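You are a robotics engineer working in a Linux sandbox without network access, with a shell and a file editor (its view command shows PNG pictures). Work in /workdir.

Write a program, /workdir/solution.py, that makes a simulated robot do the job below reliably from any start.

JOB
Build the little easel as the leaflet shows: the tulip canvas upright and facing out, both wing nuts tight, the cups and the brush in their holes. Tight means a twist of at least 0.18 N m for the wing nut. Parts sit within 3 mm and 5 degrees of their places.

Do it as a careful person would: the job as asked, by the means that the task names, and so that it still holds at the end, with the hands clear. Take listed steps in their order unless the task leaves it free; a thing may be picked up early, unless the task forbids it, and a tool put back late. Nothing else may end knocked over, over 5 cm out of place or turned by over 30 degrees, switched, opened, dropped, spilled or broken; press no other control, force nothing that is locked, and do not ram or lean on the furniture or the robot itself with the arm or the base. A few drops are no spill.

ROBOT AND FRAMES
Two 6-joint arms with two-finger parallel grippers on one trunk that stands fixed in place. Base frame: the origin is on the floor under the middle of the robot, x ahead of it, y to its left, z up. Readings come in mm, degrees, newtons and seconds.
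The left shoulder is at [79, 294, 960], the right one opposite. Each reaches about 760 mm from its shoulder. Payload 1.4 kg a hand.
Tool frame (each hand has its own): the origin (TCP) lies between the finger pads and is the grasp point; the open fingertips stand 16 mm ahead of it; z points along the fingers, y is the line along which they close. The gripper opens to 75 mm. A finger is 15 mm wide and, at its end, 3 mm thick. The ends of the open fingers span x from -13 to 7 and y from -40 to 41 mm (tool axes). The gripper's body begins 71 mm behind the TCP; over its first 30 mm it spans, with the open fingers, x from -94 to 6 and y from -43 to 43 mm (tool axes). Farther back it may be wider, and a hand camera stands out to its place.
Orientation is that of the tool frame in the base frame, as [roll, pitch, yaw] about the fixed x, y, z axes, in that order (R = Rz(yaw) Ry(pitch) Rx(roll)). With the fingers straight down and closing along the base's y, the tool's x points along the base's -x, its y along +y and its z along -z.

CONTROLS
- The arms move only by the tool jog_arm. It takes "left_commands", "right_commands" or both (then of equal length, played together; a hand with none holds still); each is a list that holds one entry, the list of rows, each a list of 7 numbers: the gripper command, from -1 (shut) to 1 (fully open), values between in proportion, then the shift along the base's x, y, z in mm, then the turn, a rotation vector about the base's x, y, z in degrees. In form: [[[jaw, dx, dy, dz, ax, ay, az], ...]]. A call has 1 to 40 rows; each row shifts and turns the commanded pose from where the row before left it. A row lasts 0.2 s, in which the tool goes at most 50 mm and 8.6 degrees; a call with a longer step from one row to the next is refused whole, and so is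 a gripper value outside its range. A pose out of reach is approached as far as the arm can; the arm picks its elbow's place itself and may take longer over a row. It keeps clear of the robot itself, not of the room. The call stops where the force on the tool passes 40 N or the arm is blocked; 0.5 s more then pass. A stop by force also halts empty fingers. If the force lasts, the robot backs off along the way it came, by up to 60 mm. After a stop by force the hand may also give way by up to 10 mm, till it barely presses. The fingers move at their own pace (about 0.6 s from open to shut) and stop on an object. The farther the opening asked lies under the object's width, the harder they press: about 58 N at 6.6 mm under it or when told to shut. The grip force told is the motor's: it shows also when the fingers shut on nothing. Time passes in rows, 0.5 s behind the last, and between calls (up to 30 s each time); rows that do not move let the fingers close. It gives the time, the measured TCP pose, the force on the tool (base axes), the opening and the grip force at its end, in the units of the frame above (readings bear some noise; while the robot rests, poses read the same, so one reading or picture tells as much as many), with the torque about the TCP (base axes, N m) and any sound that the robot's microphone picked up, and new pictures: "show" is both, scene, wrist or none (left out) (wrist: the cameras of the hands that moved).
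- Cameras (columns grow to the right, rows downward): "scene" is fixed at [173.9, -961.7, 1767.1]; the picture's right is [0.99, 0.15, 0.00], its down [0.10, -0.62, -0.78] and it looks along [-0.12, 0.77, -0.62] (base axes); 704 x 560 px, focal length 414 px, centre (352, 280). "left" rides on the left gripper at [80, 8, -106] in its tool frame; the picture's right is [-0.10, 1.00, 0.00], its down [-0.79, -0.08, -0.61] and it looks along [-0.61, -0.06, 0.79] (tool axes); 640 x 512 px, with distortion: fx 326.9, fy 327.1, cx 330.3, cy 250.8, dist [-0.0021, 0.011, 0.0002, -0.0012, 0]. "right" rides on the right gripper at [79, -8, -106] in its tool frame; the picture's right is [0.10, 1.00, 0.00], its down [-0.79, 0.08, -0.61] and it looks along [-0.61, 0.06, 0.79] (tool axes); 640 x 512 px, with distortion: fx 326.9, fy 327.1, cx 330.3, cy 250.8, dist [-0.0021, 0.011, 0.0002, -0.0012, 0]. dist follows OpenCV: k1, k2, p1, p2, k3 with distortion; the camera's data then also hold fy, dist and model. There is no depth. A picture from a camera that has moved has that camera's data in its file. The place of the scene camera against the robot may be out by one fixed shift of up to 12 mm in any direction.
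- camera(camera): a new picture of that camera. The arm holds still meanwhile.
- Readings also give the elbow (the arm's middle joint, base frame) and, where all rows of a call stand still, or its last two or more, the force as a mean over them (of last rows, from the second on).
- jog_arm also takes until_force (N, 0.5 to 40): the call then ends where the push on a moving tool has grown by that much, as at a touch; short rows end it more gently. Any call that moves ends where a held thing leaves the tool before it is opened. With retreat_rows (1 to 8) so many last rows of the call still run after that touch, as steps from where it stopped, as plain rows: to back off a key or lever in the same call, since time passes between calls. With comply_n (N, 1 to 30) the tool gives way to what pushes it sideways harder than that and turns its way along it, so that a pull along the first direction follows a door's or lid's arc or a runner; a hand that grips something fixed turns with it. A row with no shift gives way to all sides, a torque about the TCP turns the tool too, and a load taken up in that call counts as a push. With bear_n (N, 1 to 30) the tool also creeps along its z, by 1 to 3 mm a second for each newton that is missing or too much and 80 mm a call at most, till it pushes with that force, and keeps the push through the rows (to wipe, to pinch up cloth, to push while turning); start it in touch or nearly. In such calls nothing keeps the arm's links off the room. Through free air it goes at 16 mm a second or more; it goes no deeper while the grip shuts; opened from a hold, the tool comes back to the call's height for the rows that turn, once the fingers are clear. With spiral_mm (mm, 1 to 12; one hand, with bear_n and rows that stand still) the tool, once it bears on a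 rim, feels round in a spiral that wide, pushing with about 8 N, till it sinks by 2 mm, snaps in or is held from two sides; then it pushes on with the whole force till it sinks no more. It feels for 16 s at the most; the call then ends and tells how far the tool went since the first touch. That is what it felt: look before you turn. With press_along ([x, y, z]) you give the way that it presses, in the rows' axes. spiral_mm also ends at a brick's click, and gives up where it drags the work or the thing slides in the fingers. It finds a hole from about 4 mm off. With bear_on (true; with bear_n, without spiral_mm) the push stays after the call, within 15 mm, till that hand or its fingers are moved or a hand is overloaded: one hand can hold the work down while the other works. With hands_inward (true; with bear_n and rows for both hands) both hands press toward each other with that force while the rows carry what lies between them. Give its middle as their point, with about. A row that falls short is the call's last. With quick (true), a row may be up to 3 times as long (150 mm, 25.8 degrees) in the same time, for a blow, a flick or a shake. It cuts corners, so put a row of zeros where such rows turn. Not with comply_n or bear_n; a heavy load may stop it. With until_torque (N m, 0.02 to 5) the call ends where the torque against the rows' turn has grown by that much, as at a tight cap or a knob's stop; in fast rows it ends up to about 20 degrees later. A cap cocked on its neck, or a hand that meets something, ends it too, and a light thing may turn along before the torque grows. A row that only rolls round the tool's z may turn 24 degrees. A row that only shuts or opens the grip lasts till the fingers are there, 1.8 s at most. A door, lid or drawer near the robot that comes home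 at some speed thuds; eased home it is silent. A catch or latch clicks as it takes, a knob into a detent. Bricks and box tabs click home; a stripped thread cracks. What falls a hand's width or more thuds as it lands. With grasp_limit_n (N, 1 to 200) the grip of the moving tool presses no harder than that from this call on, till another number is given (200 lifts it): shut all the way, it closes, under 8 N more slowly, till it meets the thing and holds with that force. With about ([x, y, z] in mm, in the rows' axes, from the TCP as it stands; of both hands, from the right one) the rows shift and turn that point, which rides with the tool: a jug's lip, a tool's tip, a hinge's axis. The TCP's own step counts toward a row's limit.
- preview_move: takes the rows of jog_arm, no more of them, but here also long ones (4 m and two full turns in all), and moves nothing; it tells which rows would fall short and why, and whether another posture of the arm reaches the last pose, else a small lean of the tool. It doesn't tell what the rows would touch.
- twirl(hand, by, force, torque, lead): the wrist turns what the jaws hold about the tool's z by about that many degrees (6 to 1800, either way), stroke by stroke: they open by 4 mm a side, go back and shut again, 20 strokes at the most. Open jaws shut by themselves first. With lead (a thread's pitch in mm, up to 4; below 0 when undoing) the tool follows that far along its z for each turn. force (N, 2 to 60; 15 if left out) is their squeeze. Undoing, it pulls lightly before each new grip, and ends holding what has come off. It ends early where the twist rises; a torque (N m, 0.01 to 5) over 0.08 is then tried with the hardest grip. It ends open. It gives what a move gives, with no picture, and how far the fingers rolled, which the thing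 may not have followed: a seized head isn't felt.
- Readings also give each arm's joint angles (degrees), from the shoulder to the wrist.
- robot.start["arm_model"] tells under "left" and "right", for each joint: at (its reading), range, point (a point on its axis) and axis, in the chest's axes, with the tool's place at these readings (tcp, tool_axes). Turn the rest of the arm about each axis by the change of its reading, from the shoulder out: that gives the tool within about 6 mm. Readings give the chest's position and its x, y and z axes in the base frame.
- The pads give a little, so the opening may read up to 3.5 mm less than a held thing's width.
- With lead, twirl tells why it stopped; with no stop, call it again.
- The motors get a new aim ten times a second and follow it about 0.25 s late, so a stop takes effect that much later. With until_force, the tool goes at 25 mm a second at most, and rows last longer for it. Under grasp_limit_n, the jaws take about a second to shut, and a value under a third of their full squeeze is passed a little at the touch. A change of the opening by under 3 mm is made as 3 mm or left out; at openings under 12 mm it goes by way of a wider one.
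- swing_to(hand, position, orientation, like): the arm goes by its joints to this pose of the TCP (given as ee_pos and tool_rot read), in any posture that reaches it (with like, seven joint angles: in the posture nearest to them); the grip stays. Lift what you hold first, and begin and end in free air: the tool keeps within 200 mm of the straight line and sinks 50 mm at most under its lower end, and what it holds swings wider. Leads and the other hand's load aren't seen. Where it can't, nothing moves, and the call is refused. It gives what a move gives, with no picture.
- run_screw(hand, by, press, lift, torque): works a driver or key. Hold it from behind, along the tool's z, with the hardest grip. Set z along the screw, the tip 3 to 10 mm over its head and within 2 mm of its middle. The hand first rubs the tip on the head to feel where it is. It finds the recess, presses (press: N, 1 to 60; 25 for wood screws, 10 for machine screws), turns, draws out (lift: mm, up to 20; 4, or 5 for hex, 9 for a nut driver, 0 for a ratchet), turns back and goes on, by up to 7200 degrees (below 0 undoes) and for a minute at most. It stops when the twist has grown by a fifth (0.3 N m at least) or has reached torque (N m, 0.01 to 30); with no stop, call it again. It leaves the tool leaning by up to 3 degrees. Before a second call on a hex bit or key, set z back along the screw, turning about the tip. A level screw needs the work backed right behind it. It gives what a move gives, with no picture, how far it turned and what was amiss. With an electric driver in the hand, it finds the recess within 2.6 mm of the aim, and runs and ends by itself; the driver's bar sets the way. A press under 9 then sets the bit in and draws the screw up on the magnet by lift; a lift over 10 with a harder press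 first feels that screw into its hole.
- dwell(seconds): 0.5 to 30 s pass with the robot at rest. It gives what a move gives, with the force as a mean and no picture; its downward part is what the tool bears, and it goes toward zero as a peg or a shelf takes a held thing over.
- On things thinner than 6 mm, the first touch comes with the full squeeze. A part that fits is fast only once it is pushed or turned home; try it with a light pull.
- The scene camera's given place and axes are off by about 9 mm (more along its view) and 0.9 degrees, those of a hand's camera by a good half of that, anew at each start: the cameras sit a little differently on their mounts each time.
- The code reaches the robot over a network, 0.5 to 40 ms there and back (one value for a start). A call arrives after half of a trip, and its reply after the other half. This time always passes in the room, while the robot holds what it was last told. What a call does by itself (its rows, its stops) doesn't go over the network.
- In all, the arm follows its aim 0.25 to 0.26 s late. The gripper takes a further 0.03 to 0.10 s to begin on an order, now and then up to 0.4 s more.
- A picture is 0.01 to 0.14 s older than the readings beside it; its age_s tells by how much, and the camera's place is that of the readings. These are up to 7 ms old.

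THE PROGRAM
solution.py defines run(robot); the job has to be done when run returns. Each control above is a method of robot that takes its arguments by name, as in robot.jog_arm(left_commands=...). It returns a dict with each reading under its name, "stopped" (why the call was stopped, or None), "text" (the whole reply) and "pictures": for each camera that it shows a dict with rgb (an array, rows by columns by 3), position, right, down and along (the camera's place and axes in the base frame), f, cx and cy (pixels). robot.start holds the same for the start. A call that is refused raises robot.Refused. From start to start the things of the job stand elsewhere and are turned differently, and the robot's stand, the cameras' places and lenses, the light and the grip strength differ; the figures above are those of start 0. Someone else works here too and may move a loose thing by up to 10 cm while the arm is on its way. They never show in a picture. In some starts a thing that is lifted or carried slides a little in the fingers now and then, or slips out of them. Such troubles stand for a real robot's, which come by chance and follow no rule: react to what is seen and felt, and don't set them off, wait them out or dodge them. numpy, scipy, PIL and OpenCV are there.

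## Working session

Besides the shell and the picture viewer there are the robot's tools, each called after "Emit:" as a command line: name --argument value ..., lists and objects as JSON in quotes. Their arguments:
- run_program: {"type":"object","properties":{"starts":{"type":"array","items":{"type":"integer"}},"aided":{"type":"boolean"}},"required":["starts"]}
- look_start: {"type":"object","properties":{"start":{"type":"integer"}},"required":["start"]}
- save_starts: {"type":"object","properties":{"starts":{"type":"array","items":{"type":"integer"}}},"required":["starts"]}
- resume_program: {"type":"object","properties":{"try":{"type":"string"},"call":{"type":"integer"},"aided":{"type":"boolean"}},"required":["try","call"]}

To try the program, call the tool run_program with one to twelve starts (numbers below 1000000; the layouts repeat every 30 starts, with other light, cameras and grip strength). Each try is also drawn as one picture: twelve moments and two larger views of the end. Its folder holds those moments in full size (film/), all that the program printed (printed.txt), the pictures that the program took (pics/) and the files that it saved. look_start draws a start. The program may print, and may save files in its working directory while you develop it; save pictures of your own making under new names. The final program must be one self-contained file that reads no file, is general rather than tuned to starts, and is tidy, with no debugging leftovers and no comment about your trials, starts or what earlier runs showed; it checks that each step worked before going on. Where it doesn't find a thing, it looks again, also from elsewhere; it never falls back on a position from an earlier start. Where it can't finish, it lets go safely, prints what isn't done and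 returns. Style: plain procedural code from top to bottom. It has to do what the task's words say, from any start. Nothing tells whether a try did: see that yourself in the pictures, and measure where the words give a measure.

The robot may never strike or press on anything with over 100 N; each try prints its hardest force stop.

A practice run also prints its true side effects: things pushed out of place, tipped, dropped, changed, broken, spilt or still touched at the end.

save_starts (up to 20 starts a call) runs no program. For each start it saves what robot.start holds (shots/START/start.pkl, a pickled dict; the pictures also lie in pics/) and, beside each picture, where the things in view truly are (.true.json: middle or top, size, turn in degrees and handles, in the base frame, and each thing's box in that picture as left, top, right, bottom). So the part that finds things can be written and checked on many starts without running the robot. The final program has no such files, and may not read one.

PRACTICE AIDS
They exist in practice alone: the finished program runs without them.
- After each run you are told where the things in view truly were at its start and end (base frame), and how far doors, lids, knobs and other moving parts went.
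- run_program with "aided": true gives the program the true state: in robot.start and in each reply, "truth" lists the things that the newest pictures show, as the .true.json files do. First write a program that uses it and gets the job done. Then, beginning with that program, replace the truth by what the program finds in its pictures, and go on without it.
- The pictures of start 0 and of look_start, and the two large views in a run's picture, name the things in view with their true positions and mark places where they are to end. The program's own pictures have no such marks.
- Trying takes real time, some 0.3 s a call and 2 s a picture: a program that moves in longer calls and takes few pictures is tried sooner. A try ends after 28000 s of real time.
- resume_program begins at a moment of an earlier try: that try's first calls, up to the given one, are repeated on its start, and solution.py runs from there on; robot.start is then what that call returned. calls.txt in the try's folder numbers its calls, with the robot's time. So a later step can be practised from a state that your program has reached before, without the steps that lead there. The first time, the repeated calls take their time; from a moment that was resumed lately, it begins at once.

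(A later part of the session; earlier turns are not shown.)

```bash
cd /workdir && cat src/ctl.py src/plan.py
```

```text
# ---------------------------------------------------------------- moving

class Trouble(Exception):
    """A step did not work out; the text says how."""


def reading(hand):
    now = S['now']
    return frame(now[hand + '_ee_pos'], Rotation.from_euler('xyz', now[hand + '_tool_rot'], degrees=True).as_matrix())


def angles(hand):
    return joints(hand, reading(hand))[0]


def tool(hand):
    return true_pose(hand, angles(hand))


def opening(hand):
    return S['now'][hand + '_opening']


def send(hand, aims, width=None, **options):
    """Plays the aims (commanded poses) row by row. True if the call ran to its end."""
    if width is not None:
        S['jaw'][hand] = float(np.clip(width / 37.5 - 1, -1, 1))
    for first in range(0, len(aims), 40):
        part = np.concatenate([[S['aim'][hand]], aims[first:first + 40]])
        rows = [[S['jaw'][hand]] + row for row in gap(part[:-1], part[1:]).tolist()]
        S['now'] = S['robot'].jog_arm(**{hand + '_commands': [rows]}, **options)
        short = S['now']['stopped'] or 'out of reach' in S['now']['text']
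        log_call(hand, part, options)
        S['aim'][hand] = reading(hand) if short else part[-1]
        check_hold(hand)
        if short:
            return False
    return True


def check_hold(hand):
    """Notes a part that has slipped out of the fingers as lying somewhere below them."""
    held = S['held']
    if held and held['hand'] == hand and (opening(hand) < held['width'] - 4 or 'left the tool' in str(S['now']['stopped'])):
        pose = tool(hand) @ held['pose']
        S['things'][held['name']] = new_thing(held['kind'], shift(*pose[:2, 3], TABLE) @ rz(yaw_of(pose)) @ KINDS[held['kind']]['rest'])
        S['held'], S['goal'][hand] = None, tool(hand)
        raise Trouble('the ' + held['name'] + ' slipped out of the fingers')


def new_thing(kind, pose):
    return {'kind': kind, 'model': KINDS[kind]['model'], 'pose': pose}


def in_rows(hand, path, pace):
    """Cuts a path of joint angles into commanded poses, at most pace mm and degrees apart."""
    aims = [S['aim'][hand]]
    for a, b in zip([joints(hand, aims[0])[0]] + list(path[:-1]), path):
        count = int(np.abs(b - a).max() / 9) + 1
        while True:
            poses = np.concatenate([aims[-1:], forward(hand, np.linspace(a, b, count + 1)[1:])])
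            steps = gap(poses[:-1], poses[1:])
            excess = max(norm(steps[:, :3]).max() / pace[0], norm(steps[:, 3:]).max() / pace[1])
            if excess <= 1:
                break
            count = int(count * excess) + 1
        aims += list(poses[1:])
    return np.array(aims[1:])


def set_grip(hand, width, rows=3, **options):
    send(hand, np.array([S['aim'][hand]] * rows), width, **options)


def commanded(hand):
    return joints(hand, S['aim'][hand])[0]


def leverage(hand, q, point):
    """For each joint, the shift (m) of a point of the tool and its turn, per radian."""
    links = chain(hand, q)
    axes = joint_axes(hand, links)
    at = (links[6][..., :3, :3] * np.asarray(point, float)[..., None, :]).sum(-1) + links[6][..., :3, 3]
    arms = at[..., None, :] - np.stack([link[..., :3, 3] for link in links[:6]], -2)
    return np.concatenate([np.cross(axes, arms) / 1000, axes], -1)


def stiffness(hand, T, point, way):
    """The force (N) for each mm that a point of the tool, held in line, is commanded beyond a stop."""
    J = leverage(hand, solve_arm(hand, T)[0], point)[:, :3]
    return way @ np.linalg.solve(1000 * J.T @ (np.radians(1 / STIFFNESS)[:, None] * J), way)


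def beyond(hand, q, push=(0, 0, 0), point=(0, 0, 0)):
    """The command with which the soft joints reach q, bear the load, and push (N) with a point of the tool."""
    loads, held = [(point, push)], S['held']
    if held and held['hand'] == hand:
        loads.append((apply(held['pose'], KINDS[held['kind']]['middle']), UP * held['weight']))
    torque = sum((leverage(hand, q, at)[..., :3] * np.asarray(force, float)[..., None, :]).sum(-1) for at, force in loads)
    return np.clip(q + S['lag'][hand] + torque / STIFFNESS, Q_LOW + 0.5, Q_HIGH - 0.5)


def drive(hand, poses, push=(0, 0, 0), point=(0, 0, 0), pace=(30, 6), **options):
    """Takes the tool through true poses."""
    S['goal'][hand] = poses[-1]
    return send(hand, in_rows(hand, beyond(hand, solve_arm(hand, np.asarray(poses))[0], push, point), pace), **options)


def glide(hand, T, step=12.0, **options):
    """Goes straight to T, in rows of step mm at most."""
    way = gap(S['goal'][hand], T)
    count = int(max(norm(way[:3]) / step, norm(way[3:]) / 5)) + 1
    return drive(hand, between(S['goal'][hand], T, count), **options)


def off_by(hand, T, point):
    return apply(tool(hand), point) - apply(T, point)


def settle(hand, T, point=(0, 0, 0), within=1.0, way=UP, tries=4, **options):
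    """Goes to T through free air and corrects till the point is within so many mm, twice that along the way."""
    offs = []
    for attempt in range(tries):
        glide(hand, T, **options)
        off = off_by(hand, T, point)
        offs.append(off)
        if norm(off - way * (off @ way) / 2) < within:
            break
        S['lag'][hand] += 0.5 * np.clip(solve_arm(hand, T)[0] - angles(hand), -2, 2)
    log('  settle', *offs)


def felt(hand, point):
    """The force (N) and torque (N m) that the tool's point puts on what it touches."""
    q = angles(hand)
    return np.linalg.lstsq(leverage(hand, q, point), (commanded(hand) - beyond(hand, q)) * STIFFNESS, rcond=None)[0]


# ---------------------------------------------------------------- calibration

def look(hand):
    """A picture of the hand's camera, with the camera's pose and the hand itself masked out."""
    reply = S['robot'].camera(camera=hand)
    view = make_view(reply['pictures'][hand])
    view.update(hand=hand, q=angles(hand), opening=opening(hand))
    view['pose'] = camera_pose(hand, view['q'])
    view['blocked'] = cover(view, gripper(round(view['opening'])), inv(S['mount'][hand]), 3)
    log_view(view, reply)
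    return view


def misses(sights, marks):
    out = np.zeros((len(sights), 6))
    for hand in SIDE:
        own = [i for i, sight in enumerate(sights) if sight['hand'] == hand]
        if own:
            q, C, mark = (np.array([sights[i][key] for i in own]) for key in ('q', 'C', 'mark'))
            out[own] = untwist(inv(marks[mark]) @ camera_pose(hand, q) @ C)
    return out


def note_sight(view, result, mark):
    """Keeps a measured pose of something that stands still, for the arm's calibration."""
    slop = adjoint(inv(S['mount'][view['hand']] @ result['C'])) * [0.5, 0.5, 0.5, 0.12, 0.12, 0.12]
    spread = np.linalg.inv(result['info'] + np.eye(6) * 1e-3) + slop @ slop.T
    S['sights'].append({'hand': view['hand'], 'q': view['q'], 'C': result['C'], 'mark': mark,
                        'weight': np.linalg.inv(np.linalg.cholesky(spread))})


def calibrate():
    """Adjusts both arms' errors and the places of the things seen till all sights agree."""
    sights, size = S['sights'], len(ARM_USUAL)
    weights = np.array([sight['weight'] for sight in sights])
    own = np.array([sight['mark'] for sight in sights])
    for scale in (30, 8, 4, 3):
        marks = np.array(S['marks'])
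        miss = misses(sights, marks)
        J = np.zeros((len(sights), 6, 2 * size + 3 * len(marks)))
        for k in range(size):
            for hand in SIDE:
                S['errors'][hand][k] += 0.01
            change = (misses(sights, marks) - miss) / 0.01
            for i, hand in enumerate(SIDE):
                S['errors'][hand][k] -= 0.01
                J[:, :, i * size + k] = change * np.array([sight['hand'] == hand for sight in sights])[:, None]
        for k, step in enumerate(np.eye(3) * 0.01):
            J[np.arange(len(sights)), :, 2 * size + 3 * own + k] = (misses(sights, nudged(marks, step)) - miss) / 0.01
        miss = (weights @ miss[..., None])[..., 0]
        trust = 1 / np.sqrt(1 + (norm(miss) / scale) ** 2)
        J = ((weights @ J) * trust[:, None, None]).reshape(6 * len(sights), -1)
        hold = 1 / np.concatenate([ARM_SPREAD, ARM_SPREAD, np.full(3 * len(marks), 100.0)]) ** 2
        away = np.concatenate([S['errors'][hand] - ARM_USUAL for hand in SIDE] + [np.zeros(3 * len(marks))])
        step = -np.linalg.solve(J.T @ J + np.diag(hold), J.T @ (miss * trust[:, None]).ravel() + hold * away)
        for i, hand in enumerate(SIDE):
            S['errors'][hand] += step[i * size:(i + 1) * size]
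        S['marks'] = list(nudged(marks, step[2 * size:].reshape(-1, 3)))
    log('calibrate', len(sights), np.sort(norm(miss))[[len(miss) // 2, -1]], *[S['errors'][hand].round(1) for hand in SIDE])


def nudged(T, step):
    """The pose slid over the table and turned about its own origin by step (x, y, yaw)."""
    step = np.asarray(step, float)
    return frame(T[..., :3, 3] + step * [1, 1, 0], (rz(step[..., 2]) @ T)[..., :3, :3])


def begin(robot):
    S.clear()
    S.update(robot=robot, now=robot.start, sights=[], marks=[], jaw={hand: 1.0 for hand in SIDE},
             errors={hand: ARM_USUAL.copy() for hand in SIDE}, mount={hand: mount(hand) for hand in SIDE})
    S.update(aim={hand: reading(hand) for hand in SIDE}, goal={hand: tool(hand) for hand in SIDE},
             lag={hand: np.zeros(6) for hand in SIDE}, things={}, placed={}, held=None, pressing=None, blank={})


def find_camera(hand):
    views = []
    for width in (30, 50, 75):
        set_grip(hand, width, 4)
        views.append(look(hand))
        views[-1]['blocked'][:] = 0
    S['mount'][hand], support = find_mount(hand, views)
    S['blank'][hand] = {key: views[-1][key] for key in ('hand', 'fx', 'fy', 'cx', 'cy', 'dist')}
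    S['blank'][hand]['blocked'] = cover(views[-1], gripper(75), inv(S['mount'][hand]), 3)
    log('mount', hand, untwist(inv(mount(hand)) @ S['mount'][hand]), support)


# ---------------------------------------------------------------- keeping clear

def bounds(model):
    """The model's bodies as boxes (low and high corner) in its own frame."""
    return np.array([(body['corners'].min(0), body['corners'].max(0)) for body in model['solids']])


@functools.lru_cache(200)
def hand_balls(width):
    """The hand with its camera as balls (x, y, z, radius) in the tool frame."""
    rows = [(14.5, 1.5, -3.5, 2), (8, 2, -10, 3), (0, 2.8, -17, 3), (-10, 3.8, -25, 4), (-22, 6, -33, 3), (-35, 9, -41, 3),
            (-48, 11.5, -53, 3), (-66, 13, -80, 4)]
    balls = [(x, s * (width / 2 + r), z, r) for z, r, back, count in rows for x in np.linspace(back, 5.6 - r, count) for s in (-1, 1)]
    balls += [(x, y, -82, 21) for x in (-76, -44, -12) for y in (-27, 0, 27)]
    balls += [(-48, 0, -125, 40), (-46, 0, -160, 42), (0, 0, -122, 13), (25, 0, -122, 13), (50, 0, -122, 13)]
    return np.array(balls)


def fill(model, size=17.0):
    """Balls that cover a model."""
    balls = []
    for low, high in bounds(model):
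        counts = np.ceil((high - low) / size).astype(int)
        cell = (high - low) / counts
        balls += [(*(low + cell * (np.array(i) + 0.5)), norm(cell) / 2) for i in np.ndindex(*counts)]
    return np.array(balls)


def arm_balls(hand, q, width, load=None):
    """The centres (stack, ball, xyz) and radii of the balls that make up the arm, its hand and its load."""
    links = frame(S['errors'][hand][12:15]) @ np.array(chain(hand, true_joints(hand, q)))
    own = np.vstack([hand_balls(round(width)), [*apply(S['mount'][hand], (0, 0, -11)), 14]] + ([] if load is None else [load]))
    centres = [apply(links[6], own[:, :3]), apply(links[4], [(0, 0, 0), (52, 0, 0), (0, 0, 74)]),
               apply(links[2], [(0, 0, 0), (65, 0, 55), (125, 0, 60), (185, 0, 60)])]
    return np.concatenate(centres, -2), np.concatenate([own[:, 3], [42, 36, 45, 48, 42, 40, 40]])


def boxes_of(model, pose):
    return [(inv(pose), low, high) for low, high in bounds(model)]


def scenery(skip=()):
    """Boxes for the robot's stand and for the things on the table, but those named in skip."""
    boxes = [(np.eye(4), np.array(low, float), np.array(high, float)) for low, high in ROBOT]
    return boxes + [box for name, thing in S['things'].items() if name not in skip for box in boxes_of(thing['model'], thing['pose'])]


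def arm_boxes(hand, q, width=75, load=None):
    centres, radii = arm_balls(hand, q, width, load)
    return [(np.eye(4), c - r, c + r) for c, r in zip(centres, radii) if r > 10]


def obstacles(hand):
    """All that an arm has to keep off just now, but the table top."""
    other = OTHER[hand]
    return scenery() + arm_boxes(other, angles(other), opening(other))


def room(centres, radii, boxes, cap=40.0):
    """The least distance (at most cap) from each stack's balls to the boxes."""
    least = np.full(len(centres), cap)
    lows, highs = (centres - radii[:, None]).min(1) - cap, (centres + radii[:, None]).max(1) + cap
    for T, low, high in boxes:
        middle, half = apply(inv(T), (low + high) / 2), np.abs(T[:3, :3].T) @ (high - low) / 2
        near = np.nonzero(((middle + half > lows) & (middle - half < highs)).all(1))[0]
        if len(near):
            out = np.abs(apply(T, centres[near]) - (low + high) / 2) - (high - low) / 2
            distance = norm(np.maximum(out, 0)) + np.minimum(out.max(-1), 0) - radii
            least[near] = np.minimum(least[near], distance.min(1))
    return least


def clearance(hand, q, width, boxes, load=None, floor=TABLE):
    centres, radii = arm_balls(hand, q, width, load)
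    height = centres[..., 2] - radii - floor
    return np.minimum(room(centres, radii, boxes), (height + np.where(radii < 4, 8, 0)).min(1))


def route(hand, start, goal, width, boxes, load=None):
    """Joint angles to pass on a free way from start to goal, or None. The room asked for grows away from both ends."""
    ends = np.array([start, goal])
    tight = np.minimum(clearance(hand, ends, width, boxes, load, TABLE + 35) - 1.5, 3)
    places = true_pose(hand, ends)
    chance = np.random.default_rng(0)

    def free(path, most):
        q = np.vstack([np.linspace(a, b, int((np.abs(b - a) * LEVERS).sum() / 14) + 2) for a, b in zip([start] + path, path)])
        gone = norm(true_pose(hand, q)[:, None, :3, 3] - places[:, :3, 3])
        needed = np.minimum(most, (tight + np.where(tight < 0, 0.15, most / 150) * gone).min(1))
        return all((clearance(hand, q[some], width, boxes, load, TABLE + 35) >= needed[some]).all()
                   for some in (slice(None, None, 7), slice(None)))

    def beside(T, offset):
        return np.clip(solve_arm(hand, frame(offset) @ T)[0], Q_LOW + 4, Q_HIGH - 4)

    def ways():
        yield [goal]
        for level in np.arange(places[:, 2, 3].min() + 40, 1180, 40):
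            yield [beside(T, UP * (level - T[2, 3])) for T in places if level > T[2, 3]] + [goal]
        for attempt in range(300):
            first, last = (beside(T, chance.uniform([-80, -60, 0], [30, 60, 150]) * chance.uniform(0.2, 1)) for T in places)
            middle = (first + last) / 2 + chance.normal(0, 1, 6) * [15, 15, 15, 20, 15, 20] - [0, 20, 0, 0, 0, 0]
            yield [first, np.clip(middle, Q_LOW + 4, Q_HIGH - 4), last, goal]

    return next((path for most in (22, 12, 6) for path in ways() if free(path, most)), None)


LEVERS = np.array([7, 7, 6, 4, 3, 2])
ROBOT = [((-150, -446, 788), (172, 446, 868)), ((-60, -60, 860), (60, 60, 1800)),
         ((5, 245, 860), (115, 355, 1010)), ((5, -355, 860), (115, -245, 1010))]
```

```bash
cd /workdir && sed -n 1,380p src/work.py
```

```text
# ---------------------------------------------------------------- going places

def load_of(hand):
    held = S['held']
    if held is None or held['hand'] != hand:
        return None
    balls = fill(held['model'])
    return np.column_stack([apply(held['pose'], balls[:, :3]), balls[:, 3]])


def travel(hand, T, width=None):
    """Takes the tool to T on a way that is free of all that is known."""
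    goal = solve_arm(hand, T)[0]
    load = load_of(hand)
    path = route(hand, angles(hand), goal, max(opening(hand), width or 0), obstacles(hand), load)
    if path is None:
        raise Trouble('no free way for the ' + hand + ' arm')
    S['goal'][hand], S['lag'][hand] = T, np.zeros(6)
    aims = in_rows(hand, beyond(hand, np.array(path)), (42, 7.5) if load is None else (30, 6))
    if len(aims) > 1:
        aims = np.concatenate([aims[:-1], between(aims[-2], aims[-1], 6)[[2, 4, 5]]])
    if not send(hand, aims, width):
        S['goal'][hand] = tool(hand)
        raise Trouble('the ' + hand + ' arm was stopped on its way')


def posture(hand, x, y, z, yaw, pitch):
    """A tool pose given for the left hand, mirrored for the right one."""
    return shift(x, SIDE[hand] * y, z) @ rz(SIDE[hand] * yaw) @ ry(-pitch) @ frame(R=DOWN)


def park(hand):
    T = posture(hand, 250, 480, 1000, 30, 10)
    if norm(gap(tool(hand), T)[:3]) > 30:
        travel(hand, T, 75)


def effort(hand, poses, width, boxes, least=2.0):
    """How awkward it is to pass through poses (stations, candidates, 4, 4); infinite where it can't be done."""
    q, slack = solve_arm(hand, poses)
    slack = slack.min(0)
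    cost = np.full(len(slack), np.inf)
    for some in np.array_split(np.nonzero(slack > 3)[0], len(slack) // 3000 + 1):
        if len(some):
            free = clearance(hand, q[:, some].reshape(-1, 6), width, boxes).reshape(len(q), -1).min(0)
            cost[some] = np.where(free > least, 8 / (slack[some] - 1) + 5 / np.maximum(free, 1), np.inf)
    return cost


# ---------------------------------------------------------------- looking closely

def firmness(pose, shifts, turns):
    """A prior in a model's own frame, from spreads along and about the axes that its pose is given in."""
    R = np.kron(np.eye(2), pose[:3, :3])
    return R.T @ np.diag(1 / np.square([*shifts, *turns])) @ R


def in_front(view, name):
    """The other things, as they might hide this one in the view."""
    others = [(thing['model'], inv(view['pose']) @ thing['pose']) for key, thing in S['things'].items() if key != name]
    held, other = S['held'], OTHER[view['hand']]
    if held:
        others.append((held['model'], inv(view['pose']) @ tool(held['hand']) @ held['pose']))
    return others + [(bulky(round(opening(other)), other), inv(view['pose']) @ tool(other))]


def sight(view, name, reach=0, slack=4.0):
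    """Fits a thing that rests on the table to the view, near where it was last seen."""
    thing, others = S['things'][name], in_front(view, name)
    prior = inv(view['pose']) @ thing['pose']
    start = best_shift(view, thing['model'], prior, reach, others) if reach else prior
    hold = firmness(thing['pose'], (slack, slack, 1.0), (0.3, 0.3, slack))
    result = fit(view, thing['model'], start, hold, others, (6, 4, 2.5, 1.5, 1, 0.8) if reach else (2.5, 1.5, 1, 0.8), prior)
    result['pose'] = view['pose'] @ result['C']
    log_fit(view, name, thing['model'], result, others, gap(thing['pose'], result['pose']))
    return result


def lookouts(hand, point, distance, boxes, count=500):
    """Tool poses, in free air and within reach, from which the hand's camera sees the point."""
    chance = np.random.default_rng(len(S['sights']))
    heading = np.degrees(np.arctan2(point[1] - 300 * SIDE[hand], point[0] - 60))
    turn = rz(heading + chance.uniform(-110, 110, count)) @ ry(chance.uniform(-60, 20, count)) @ rx(chance.uniform(-30, 30, count))
    poses = frame(point) @ turn @ frame(R=DOWN) @ shift(0.37 * distance - 80, 0, 106 - 0.93 * distance)
    return poses[np.isfinite(effort(hand, poses[None], 75, boxes, 25)) & (poses[:, 2, 3] > TABLE + 80)]


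def study_base(hand, count):
    """Looks at the base from postures unlike those before, which teaches the arm's errors."""
    for _ in range(count):
        poses = lookouts(hand, S['things']['base']['pose'][:3, 3], 250, obstacles(hand))
        if len(poses) == 0:
            return
        before = np.array([np.zeros(6)] + [s['q'] for s in S['sights'] if s['hand'] == hand])
        travel(hand, poses[norm(solve_arm(hand, poses)[0][:, None] - before).min(1).argmax()], 75)
        view = look(hand)
        result = fit(view, BASE, best_shift(view, BASE, inv(view['pose']) @ S['marks'][-1], 25), [15, 15, 15, 4, 4, 4],
                     in_front(view, 'base'), (6, 4, 2.5, 1.5, 1, 0.8))
        log_fit(view, 'study', BASE, result, (), gap(S['marks'][-1], view['pose'] @ result['C']))
        if result['support'] > 0.75 and result['count'] > 100:
            note_sight(view, result, len(S['marks']) - 1)
            calibrate()
            S['things']['base']['pose'] = S['marks'][-1]


# ---------------------------------------------------------------- choosing a grip

def grip_poses(kind):
    return np.array([grip['pose'] for grip in KINDS[kind]['grips']])


def wide(kind, askew=0.0):
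    """The opening with which the fingers come down on a part, when turned askew to it by so many degrees."""
    a = np.radians(abs(askew))
    return (KINDS[kind]['grips'][0]['width'] + 24 * np.sin(a)) / np.cos(a) + (13 if kind == 'base' else 16 - 8 * (a > 0))


def pick_costs(hand, name, poses, askew=0.0, skip=()):
    """For each pose of the part and each grip: the least cost of taking it so, and the tool's pose for that."""
    kind = S['things'][name]['kind']
    G, same = grip_poses(kind), KINDS[kind]['same']
    T = poses[:, None, None] @ same[:, None] @ G
    pads = apply(T, PAD[:3, 3])
    T = frame(pads) @ rz(askew) @ frame(-pads) @ T
    lifts = shift(z=np.array([0, 20, HOVER]))
    cost = np.full(T.shape[:3], np.inf)
    some = (T[..., 2, 2] < -0.4) & (np.abs(T[..., 2, 1]) < 0.2) & (wide(kind, askew) <= 75)
    cost[some] = effort(hand, lifts[:, None] @ T[some], wide(kind, askew), scenery([name, *skip]))
    best = cost.argmin(1)
    index = np.arange(len(poses))[:, None], best, np.arange(len(G))
    return cost[index], T[index]


def place_costs(hand, step, skip):
    """For each grip: the least cost of putting the part in its place with it, and the part's goal in the base for that."""
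    kind = step['kind']
    G, width = grip_poses(kind), KINDS[kind]['grips'][0]['width']
    goals = step['goal'] @ (spins(rz, 15) if kind == 'nut' else KINDS[kind]['same'])
    stations = [frame(step['out'] * height) for height in np.linspace(4 * (kind == 'washer'), step['lead'], 4)]
    stations += [frame(step['hover'])]
    if kind == 'nut':
        stations += [step['goal'] @ shift(z=z) @ rz(turn) @ inv(step['goal']) for z in (1, 10) for turn in (6, -45, -96)]
    T = (S['things']['base']['pose'] @ np.array(stations))[:, None, None] @ goals[:, None] @ G
    cost = effort(hand, T.reshape(len(stations), -1, 4, 4), min(width + 8, 75), scenery(skip), 1.2).reshape(T.shape[1:3])
    return cost.min(0), goals[cost.argmin(0)]


def own_costs(kind):
    """The grips' own costs; infinite for those in which the hand would meet the part itself."""
    balls = np.vstack([hand_balls(round(wide(kind))), [87, 0, -115, 24]])
    free = room(apply(grip_poses(kind), balls[:, :3]), balls[:, 3], boxes_of(KINDS[kind]['model'], np.eye(4)))
    return np.array([grip['cost'] for grip in KINDS[kind]['grips']]) + np.where(free > 2, 0, np.inf)


def free_spots(name, keep_off=(), count=240):
    """Poses in which the part could rest on the table with room about it."""
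    thing = S['things'][name]
    rest, balls = KINDS[thing['kind']]['rest'], fill(thing['model'], 30)
    rest = frame(-apply(rest, balls[:, :3].mean(0)) * [1, 1, 0]) @ rest
    chance = np.random.default_rng(len(S['placed']))
    x, y, yaw = chance.uniform([240, -520, 0], [520, 520, 360], (3000, 3)).T
    poses = shift(x, y, TABLE) @ rz(yaw) @ rest
    centres = apply(poses, balls[:, :3])
    near, low, high = S['table']
    inside = ((centres[..., :2] > [near + 35, low + 35]).all(-1) & (centres[..., 1] < high - 35)).all(1)
    free = room(centres, balls[:, 3], scenery([name]) + list(keep_off), 45) * inside
    order = np.argsort(-free, kind='stable')[:count]
    return poses[order[free[order] > 8]]


def next_move(name, step, skip=(), keep_off=()):
    """The cheapest next move of the part: into the easel, or to a spot on the table from which it gets there.

    Without a step the part is only put out of the way, clear of the boxes keep_off.
    """
    thing = S['things'][name]
    kind = thing['kind']
    own = own_costs(kind)

    def both(function, *arguments):
        return [np.array(part) for part in zip(*[function(hand, *arguments) for hand in SIDE])]

    def move(cost, T, askew=0.0, **target):
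        side, grip = np.unravel_index(cost.argmin(), cost.shape)
        return dict(name=name, cost=cost.min(), hand=list(SIDE)[side], grip=KINDS[kind]['grips'][grip], T=T[side, 0, grip], askew=askew,
                    **{key: value[side, grip] for key, value in target.items()})

    take, T = both(pick_costs, name, thing['pose'][None], 0.0, skip)
    moves = []
    if step:
        finish, goals = both(place_costs, step, [name, *skip])
        moves.append(move(take[:, 0] + own + finish, T, goal=goals))
        if moves[0]['cost'] < 5 or np.isinf(finish + own).all():
            return moves[0]
    spots = free_spots(name, keep_off)
    at_spot, tools = both(pick_costs, name, spots)
    at_spot, rest = at_spot + own, np.zeros(len(spots))
    if step:
        for _ in range(3):
            rest = (at_spot + finish[:, None]).min((0, 2)) + 3
            finish = np.minimum(finish, (at_spot + rest[:, None]).min(1))
    onward = at_spot + rest[:, None]
    spot = np.take_along_axis(tools, onward.argmin(1)[:, None, :, None, None], 1)[:, 0] @ inv(grip_poses(kind))
    moves.append(move(take[:, 0] + onward.min(1), T, spot=spot))
    for askew in (8, -8, 16, -16, 25, -25, 35, -35, 45, -45):
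        if min(m['cost'] for m in moves) > 9 + abs(askew) / 8:
            take, T = both(pick_costs, name, thing['pose'][None], askew, skip)
            moves.append(move(take[:, 0] + onward.min(1) + 2 + abs(askew) / 8, T, askew, spot=spot))
    return min(moves, key=lambda m: m['cost'])


HOVER = 45.0


# ---------------------------------------------------------------- taking and putting

def retreat(hand, distance=HOVER):
    """Draws the open hand straight back to where it has most room."""
    T, boxes = tool(hand), obstacles(hand)
    ways = unit([UP, UP - T[:3, 2], -T[:3, 2], -T[:3, 2] * [1, 1, 0.2]])
    q, slack = solve_arm(hand, frame(ways * np.linspace(0.15, 1, 6)[:, None, None] * distance) @ T)
    free = clearance(hand, q.reshape(-1, 6), opening(hand), boxes).reshape(6, -1)
    score = np.minimum(free.min(0), 3) * 10 + free[-1] + 10 * np.minimum(slack.min(0), 0)
    S['goal'][hand] = T
    glide(hand, frame(ways[score.argmax()] * distance) @ T, 8)


def pick(move):
    """Takes a part as planned, after a close look at it."""
    hand, name, T, grip = (move[key] for key in ('hand', 'name', 'T', 'grip'))
    thing = S['things'][name]
    kind = KINDS[thing['kind']]
    park(OTHER[hand])
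    travel(hand, shift(z=HOVER) @ T, 75)
    result = sight(look(hand), name, 14)
    if result['support'] < 0.6:
        raise Trouble('the ' + name + ' is not where it was')
    slid = gap(thing['pose'], result['pose'])
    T = nudged(thing['pose'], [*slid[:2], slid[5]]) @ inv(thing['pose']) @ T
    T = shift(z=slid[2]) @ T
    thing['pose'] = nudged(thing['pose'], [*slid[:2], slid[5]])
    glide(hand, shift(z=22) @ T, width=wide(thing['kind'], move['askew']))
    settle(hand, shift(z=6) @ T, PAD[:3, 3], 1.2, tries=3)
    settle(hand, T, PAD[:3, 3], 0.8, tries=2)
    set_grip(hand, 0, 2, grasp_limit_n=kind.get('force', 200))
    log('gripped', name, opening(hand), S['now'][hand + '_gripper_force'], off_by(hand, T, PAD[:3, 3]))
    if not -4.5 < opening(hand) - grip['width'] < 2:
        set_grip(hand, wide(thing['kind'], move['askew']))
        retreat(hand)
        raise Trouble('the fingers missed the ' + name)
    pose = inv(grip['pose'])
    slid = gap(pose @ frame(kind['middle']), inv(tool(hand)) @ T @ pose @ frame(kind['middle'])) * [1, 0, 1, 0, 1, 0]
    pose = frame(apply(pose, kind['middle']) + slid[:3], rot(slid[3:]) @ pose[:3, :3]) @ inv(frame(kind['middle']))
    S['held'] = dict(S['things'].pop(name), name=name, hand=hand, pose=pose, taken=pose, width=opening(hand), weight=kind['weight'])
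    glide(hand, shift(z=HOVER) @ T, 8)


def let_go(hand):
    held, S['held'] = S['held'], None
    drive(hand, [S['goal'][hand]] * 3, width=min(held['width'] + 10, 75))
    return held


def lowest(model, pose):
    return min(apply(pose, body['corners'])[:, 2].min() for body in model['solids'])


def put_down(hand, pose):
    """Sets the held part down on the table at pose."""
    T = pose @ inv(S['held']['pose'])
    travel(hand, shift(z=HOVER) @ T)
    settle(hand, shift(z=6) @ T, PAD[:3, 3], 1.5, tries=2)
    glide(hand, shift(z=-1) @ T, 3)
    held = let_go(hand)
    S['things'][held['name']] = {'kind': held['kind'], 'model': held['model'], 'pose': pose}
    retreat(hand)


def easel_parts(step):
    """The model, in the base's frame, of what the step's part fits into, and how well its place is known.

    The uprights have play, so only the edges near the mouth count for what goes onto them.
    """
    model, mouths = S['things']['base']['model'], apply(frame(step['out'] * step['lead']) @ step['goal'], np.array(step['tips'], float))
    height = mouths[0, 2]
    if height > 0:
        near = (norm(model['points'][:, None] - mouths).min(1) < 55) & (model['points'][:, 2] > 0.1)
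        rods = [rod for rod in model['rods'] if norm(rod[0] - mouths).min() < 55]
        model = dict(model, rods=rods, **{key: model[key][near] for key in ('points', 'tangents', 'ids')})
    play = 1.5 + height / 100
    return model, known_about(frame(mouths.mean(0)), (play, play, 1.0), (0.3, 0.3, 0.3 + play / 5))


def around(view):
    """What may hide the held part and what may hide its mate, placed in the view."""
    held, back = S['held'], inv(view['pose'])
    hand, W = back @ tool(held['hand']), back @ S['things']['base']['pose']
    others = [(thing['model'], back @ thing['pose']) for name, thing in S['things'].items()
              if name != 'base' and norm(thing['pose'][:2, 3] - S['things']['base']['pose'][:2, 3]) < 330]
    if view['hand'] != held['hand']:
        others.append((bulky(round(opening(held['hand'])), held['hand']), hand))
    return others + [(S['things']['base']['model'], W)], others + [(held['model'], hand @ held['pose'])]


def slop(C, point):
    """The spread, in a model's frame, that a fit has beyond its own reckoning: most along the line of sight."""
    line = (inv(C)[:3, 3] - point) * 0.008
    spread = np.diag(np.square([0.1] * 3 + [0.15] * 3))
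    spread[:3, :3] += np.outer(line, line)
    return spread


def edge_info(view, model, C, others):
    points, tangents, _ = contour(view, model, C, others)
    if len(points) < 8:
        return np.zeros((6, 6))
    J = slope(view, C, points, image_edges(view, C, points, tangents)[1])
    return J.T @ J / 4


def watch(step, goal, poses):
    """Takes the free hand to where its camera best sees the held part meet its place."""
    held, W = S['held'], S['things']['base']['pose']
    hand, mate, easel_known = OTHER[held['hand']], *easel_parts(step)
    tips = np.array(step['tips'], float)
    point = apply(W @ frame(step['out'] * step['lead']) @ goal, tips.mean(0))
    boxes = obstacles(hand)
    for T in poses:
        boxes += arm_boxes(held['hand'], solve_arm(held['hand'], T)[0], 75, load_of(held['hand']))
    options = np.concatenate([lookouts(hand, point, distance, boxes)[:25] for distance in (200, 250, 310)])
    part = tool(held['hand']) @ held['pose']
    own = unit((inv(part) @ camera_pose(held['hand'], angles(held['hand'])))[:3, 3] - tips.mean(0))
    known = np.diag(1 / np.square([2.0] * 6))
    known[:3, :3] += (np.eye(3) - np.outer(own, own)) / 0.6 ** 2
    across = np.eye(3) - np.outer(step['out'], step['out']) * 0.8
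    doubts = []
    for T in options:
        view = dict(S['blank'][hand], pose=T @ S['mount'][hand])
        for_part, for_mate = around(view)
        C, E, X = inv(view['pose']) @ part, inv(view['pose']) @ W, adjoint(inv(part) @ W)
        spread = X @ np.linalg.inv(edge_info(view, mate, E, for_mate) + easel_known) @ X.T + slop(C, tips.mean(0))
        info = edge_info(view, held['model'], C, for_part)
        spread = np.linalg.inv(known + np.linalg.solve(np.eye(6) + info @ spread, info))
        at_tips = [across @ goal[:3, :3] @ adjoint(frame(-tip))[:3] for tip in tips]
        doubts.append(np.sqrt(max(np.trace(A @ spread @ A.T) for A in at_tips)))
    for k in np.argsort(doubts)[:4]:
        try:
            travel(hand, options[k], 75)
            log('watch', len(options), np.sort(doubts)[[0, len(doubts) // 2]], options[k][:3, 3])
            return [hand]
        except Trouble:
            continue
    return []


def see_base(view, reach=5):
    """Fits the base to the view, near where it was last seen."""
    base = S['things']['base']
    prior = inv(view['pose']) @ base['pose']
    others = in_front(view, 'base') + [(model, prior @ goal) for model, goal in S['placed'].values()]
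    result = fit(view, BASE, best_shift(view, BASE, prior, reach, others), [6, 6, 1.5, 0.3, 0.3, 2], others, (4, 2.5, 1.5, 1, 0.8), prior)
    result['pose'] = view['pose'] @ result['C']
    log_fit(view, 'base', BASE, result, others, gap(base['pose'], result['pose']))
    return result


def follow_base(views, reach=5):
    """Notes where the base has been pushed to, if it has. True if it was seen."""
    base = S['things']['base']
    good = [r for r in (see_base(view, reach) for view in views) if r['support'] > 0.65 and r['count'] > 70]
    if good:
        moved = np.average([gap(base['pose'], r['pose'])[[0, 1, 5]] for r in good], 0, [r['count'] ** 2 for r in good])
        if norm(moved[:2]) > 2.5 or abs(moved[2]) > 0.6:
            log('easel moved', moved)
            base['pose'] = nudged(base['pose'], moved)
    return len(good) > 0
```

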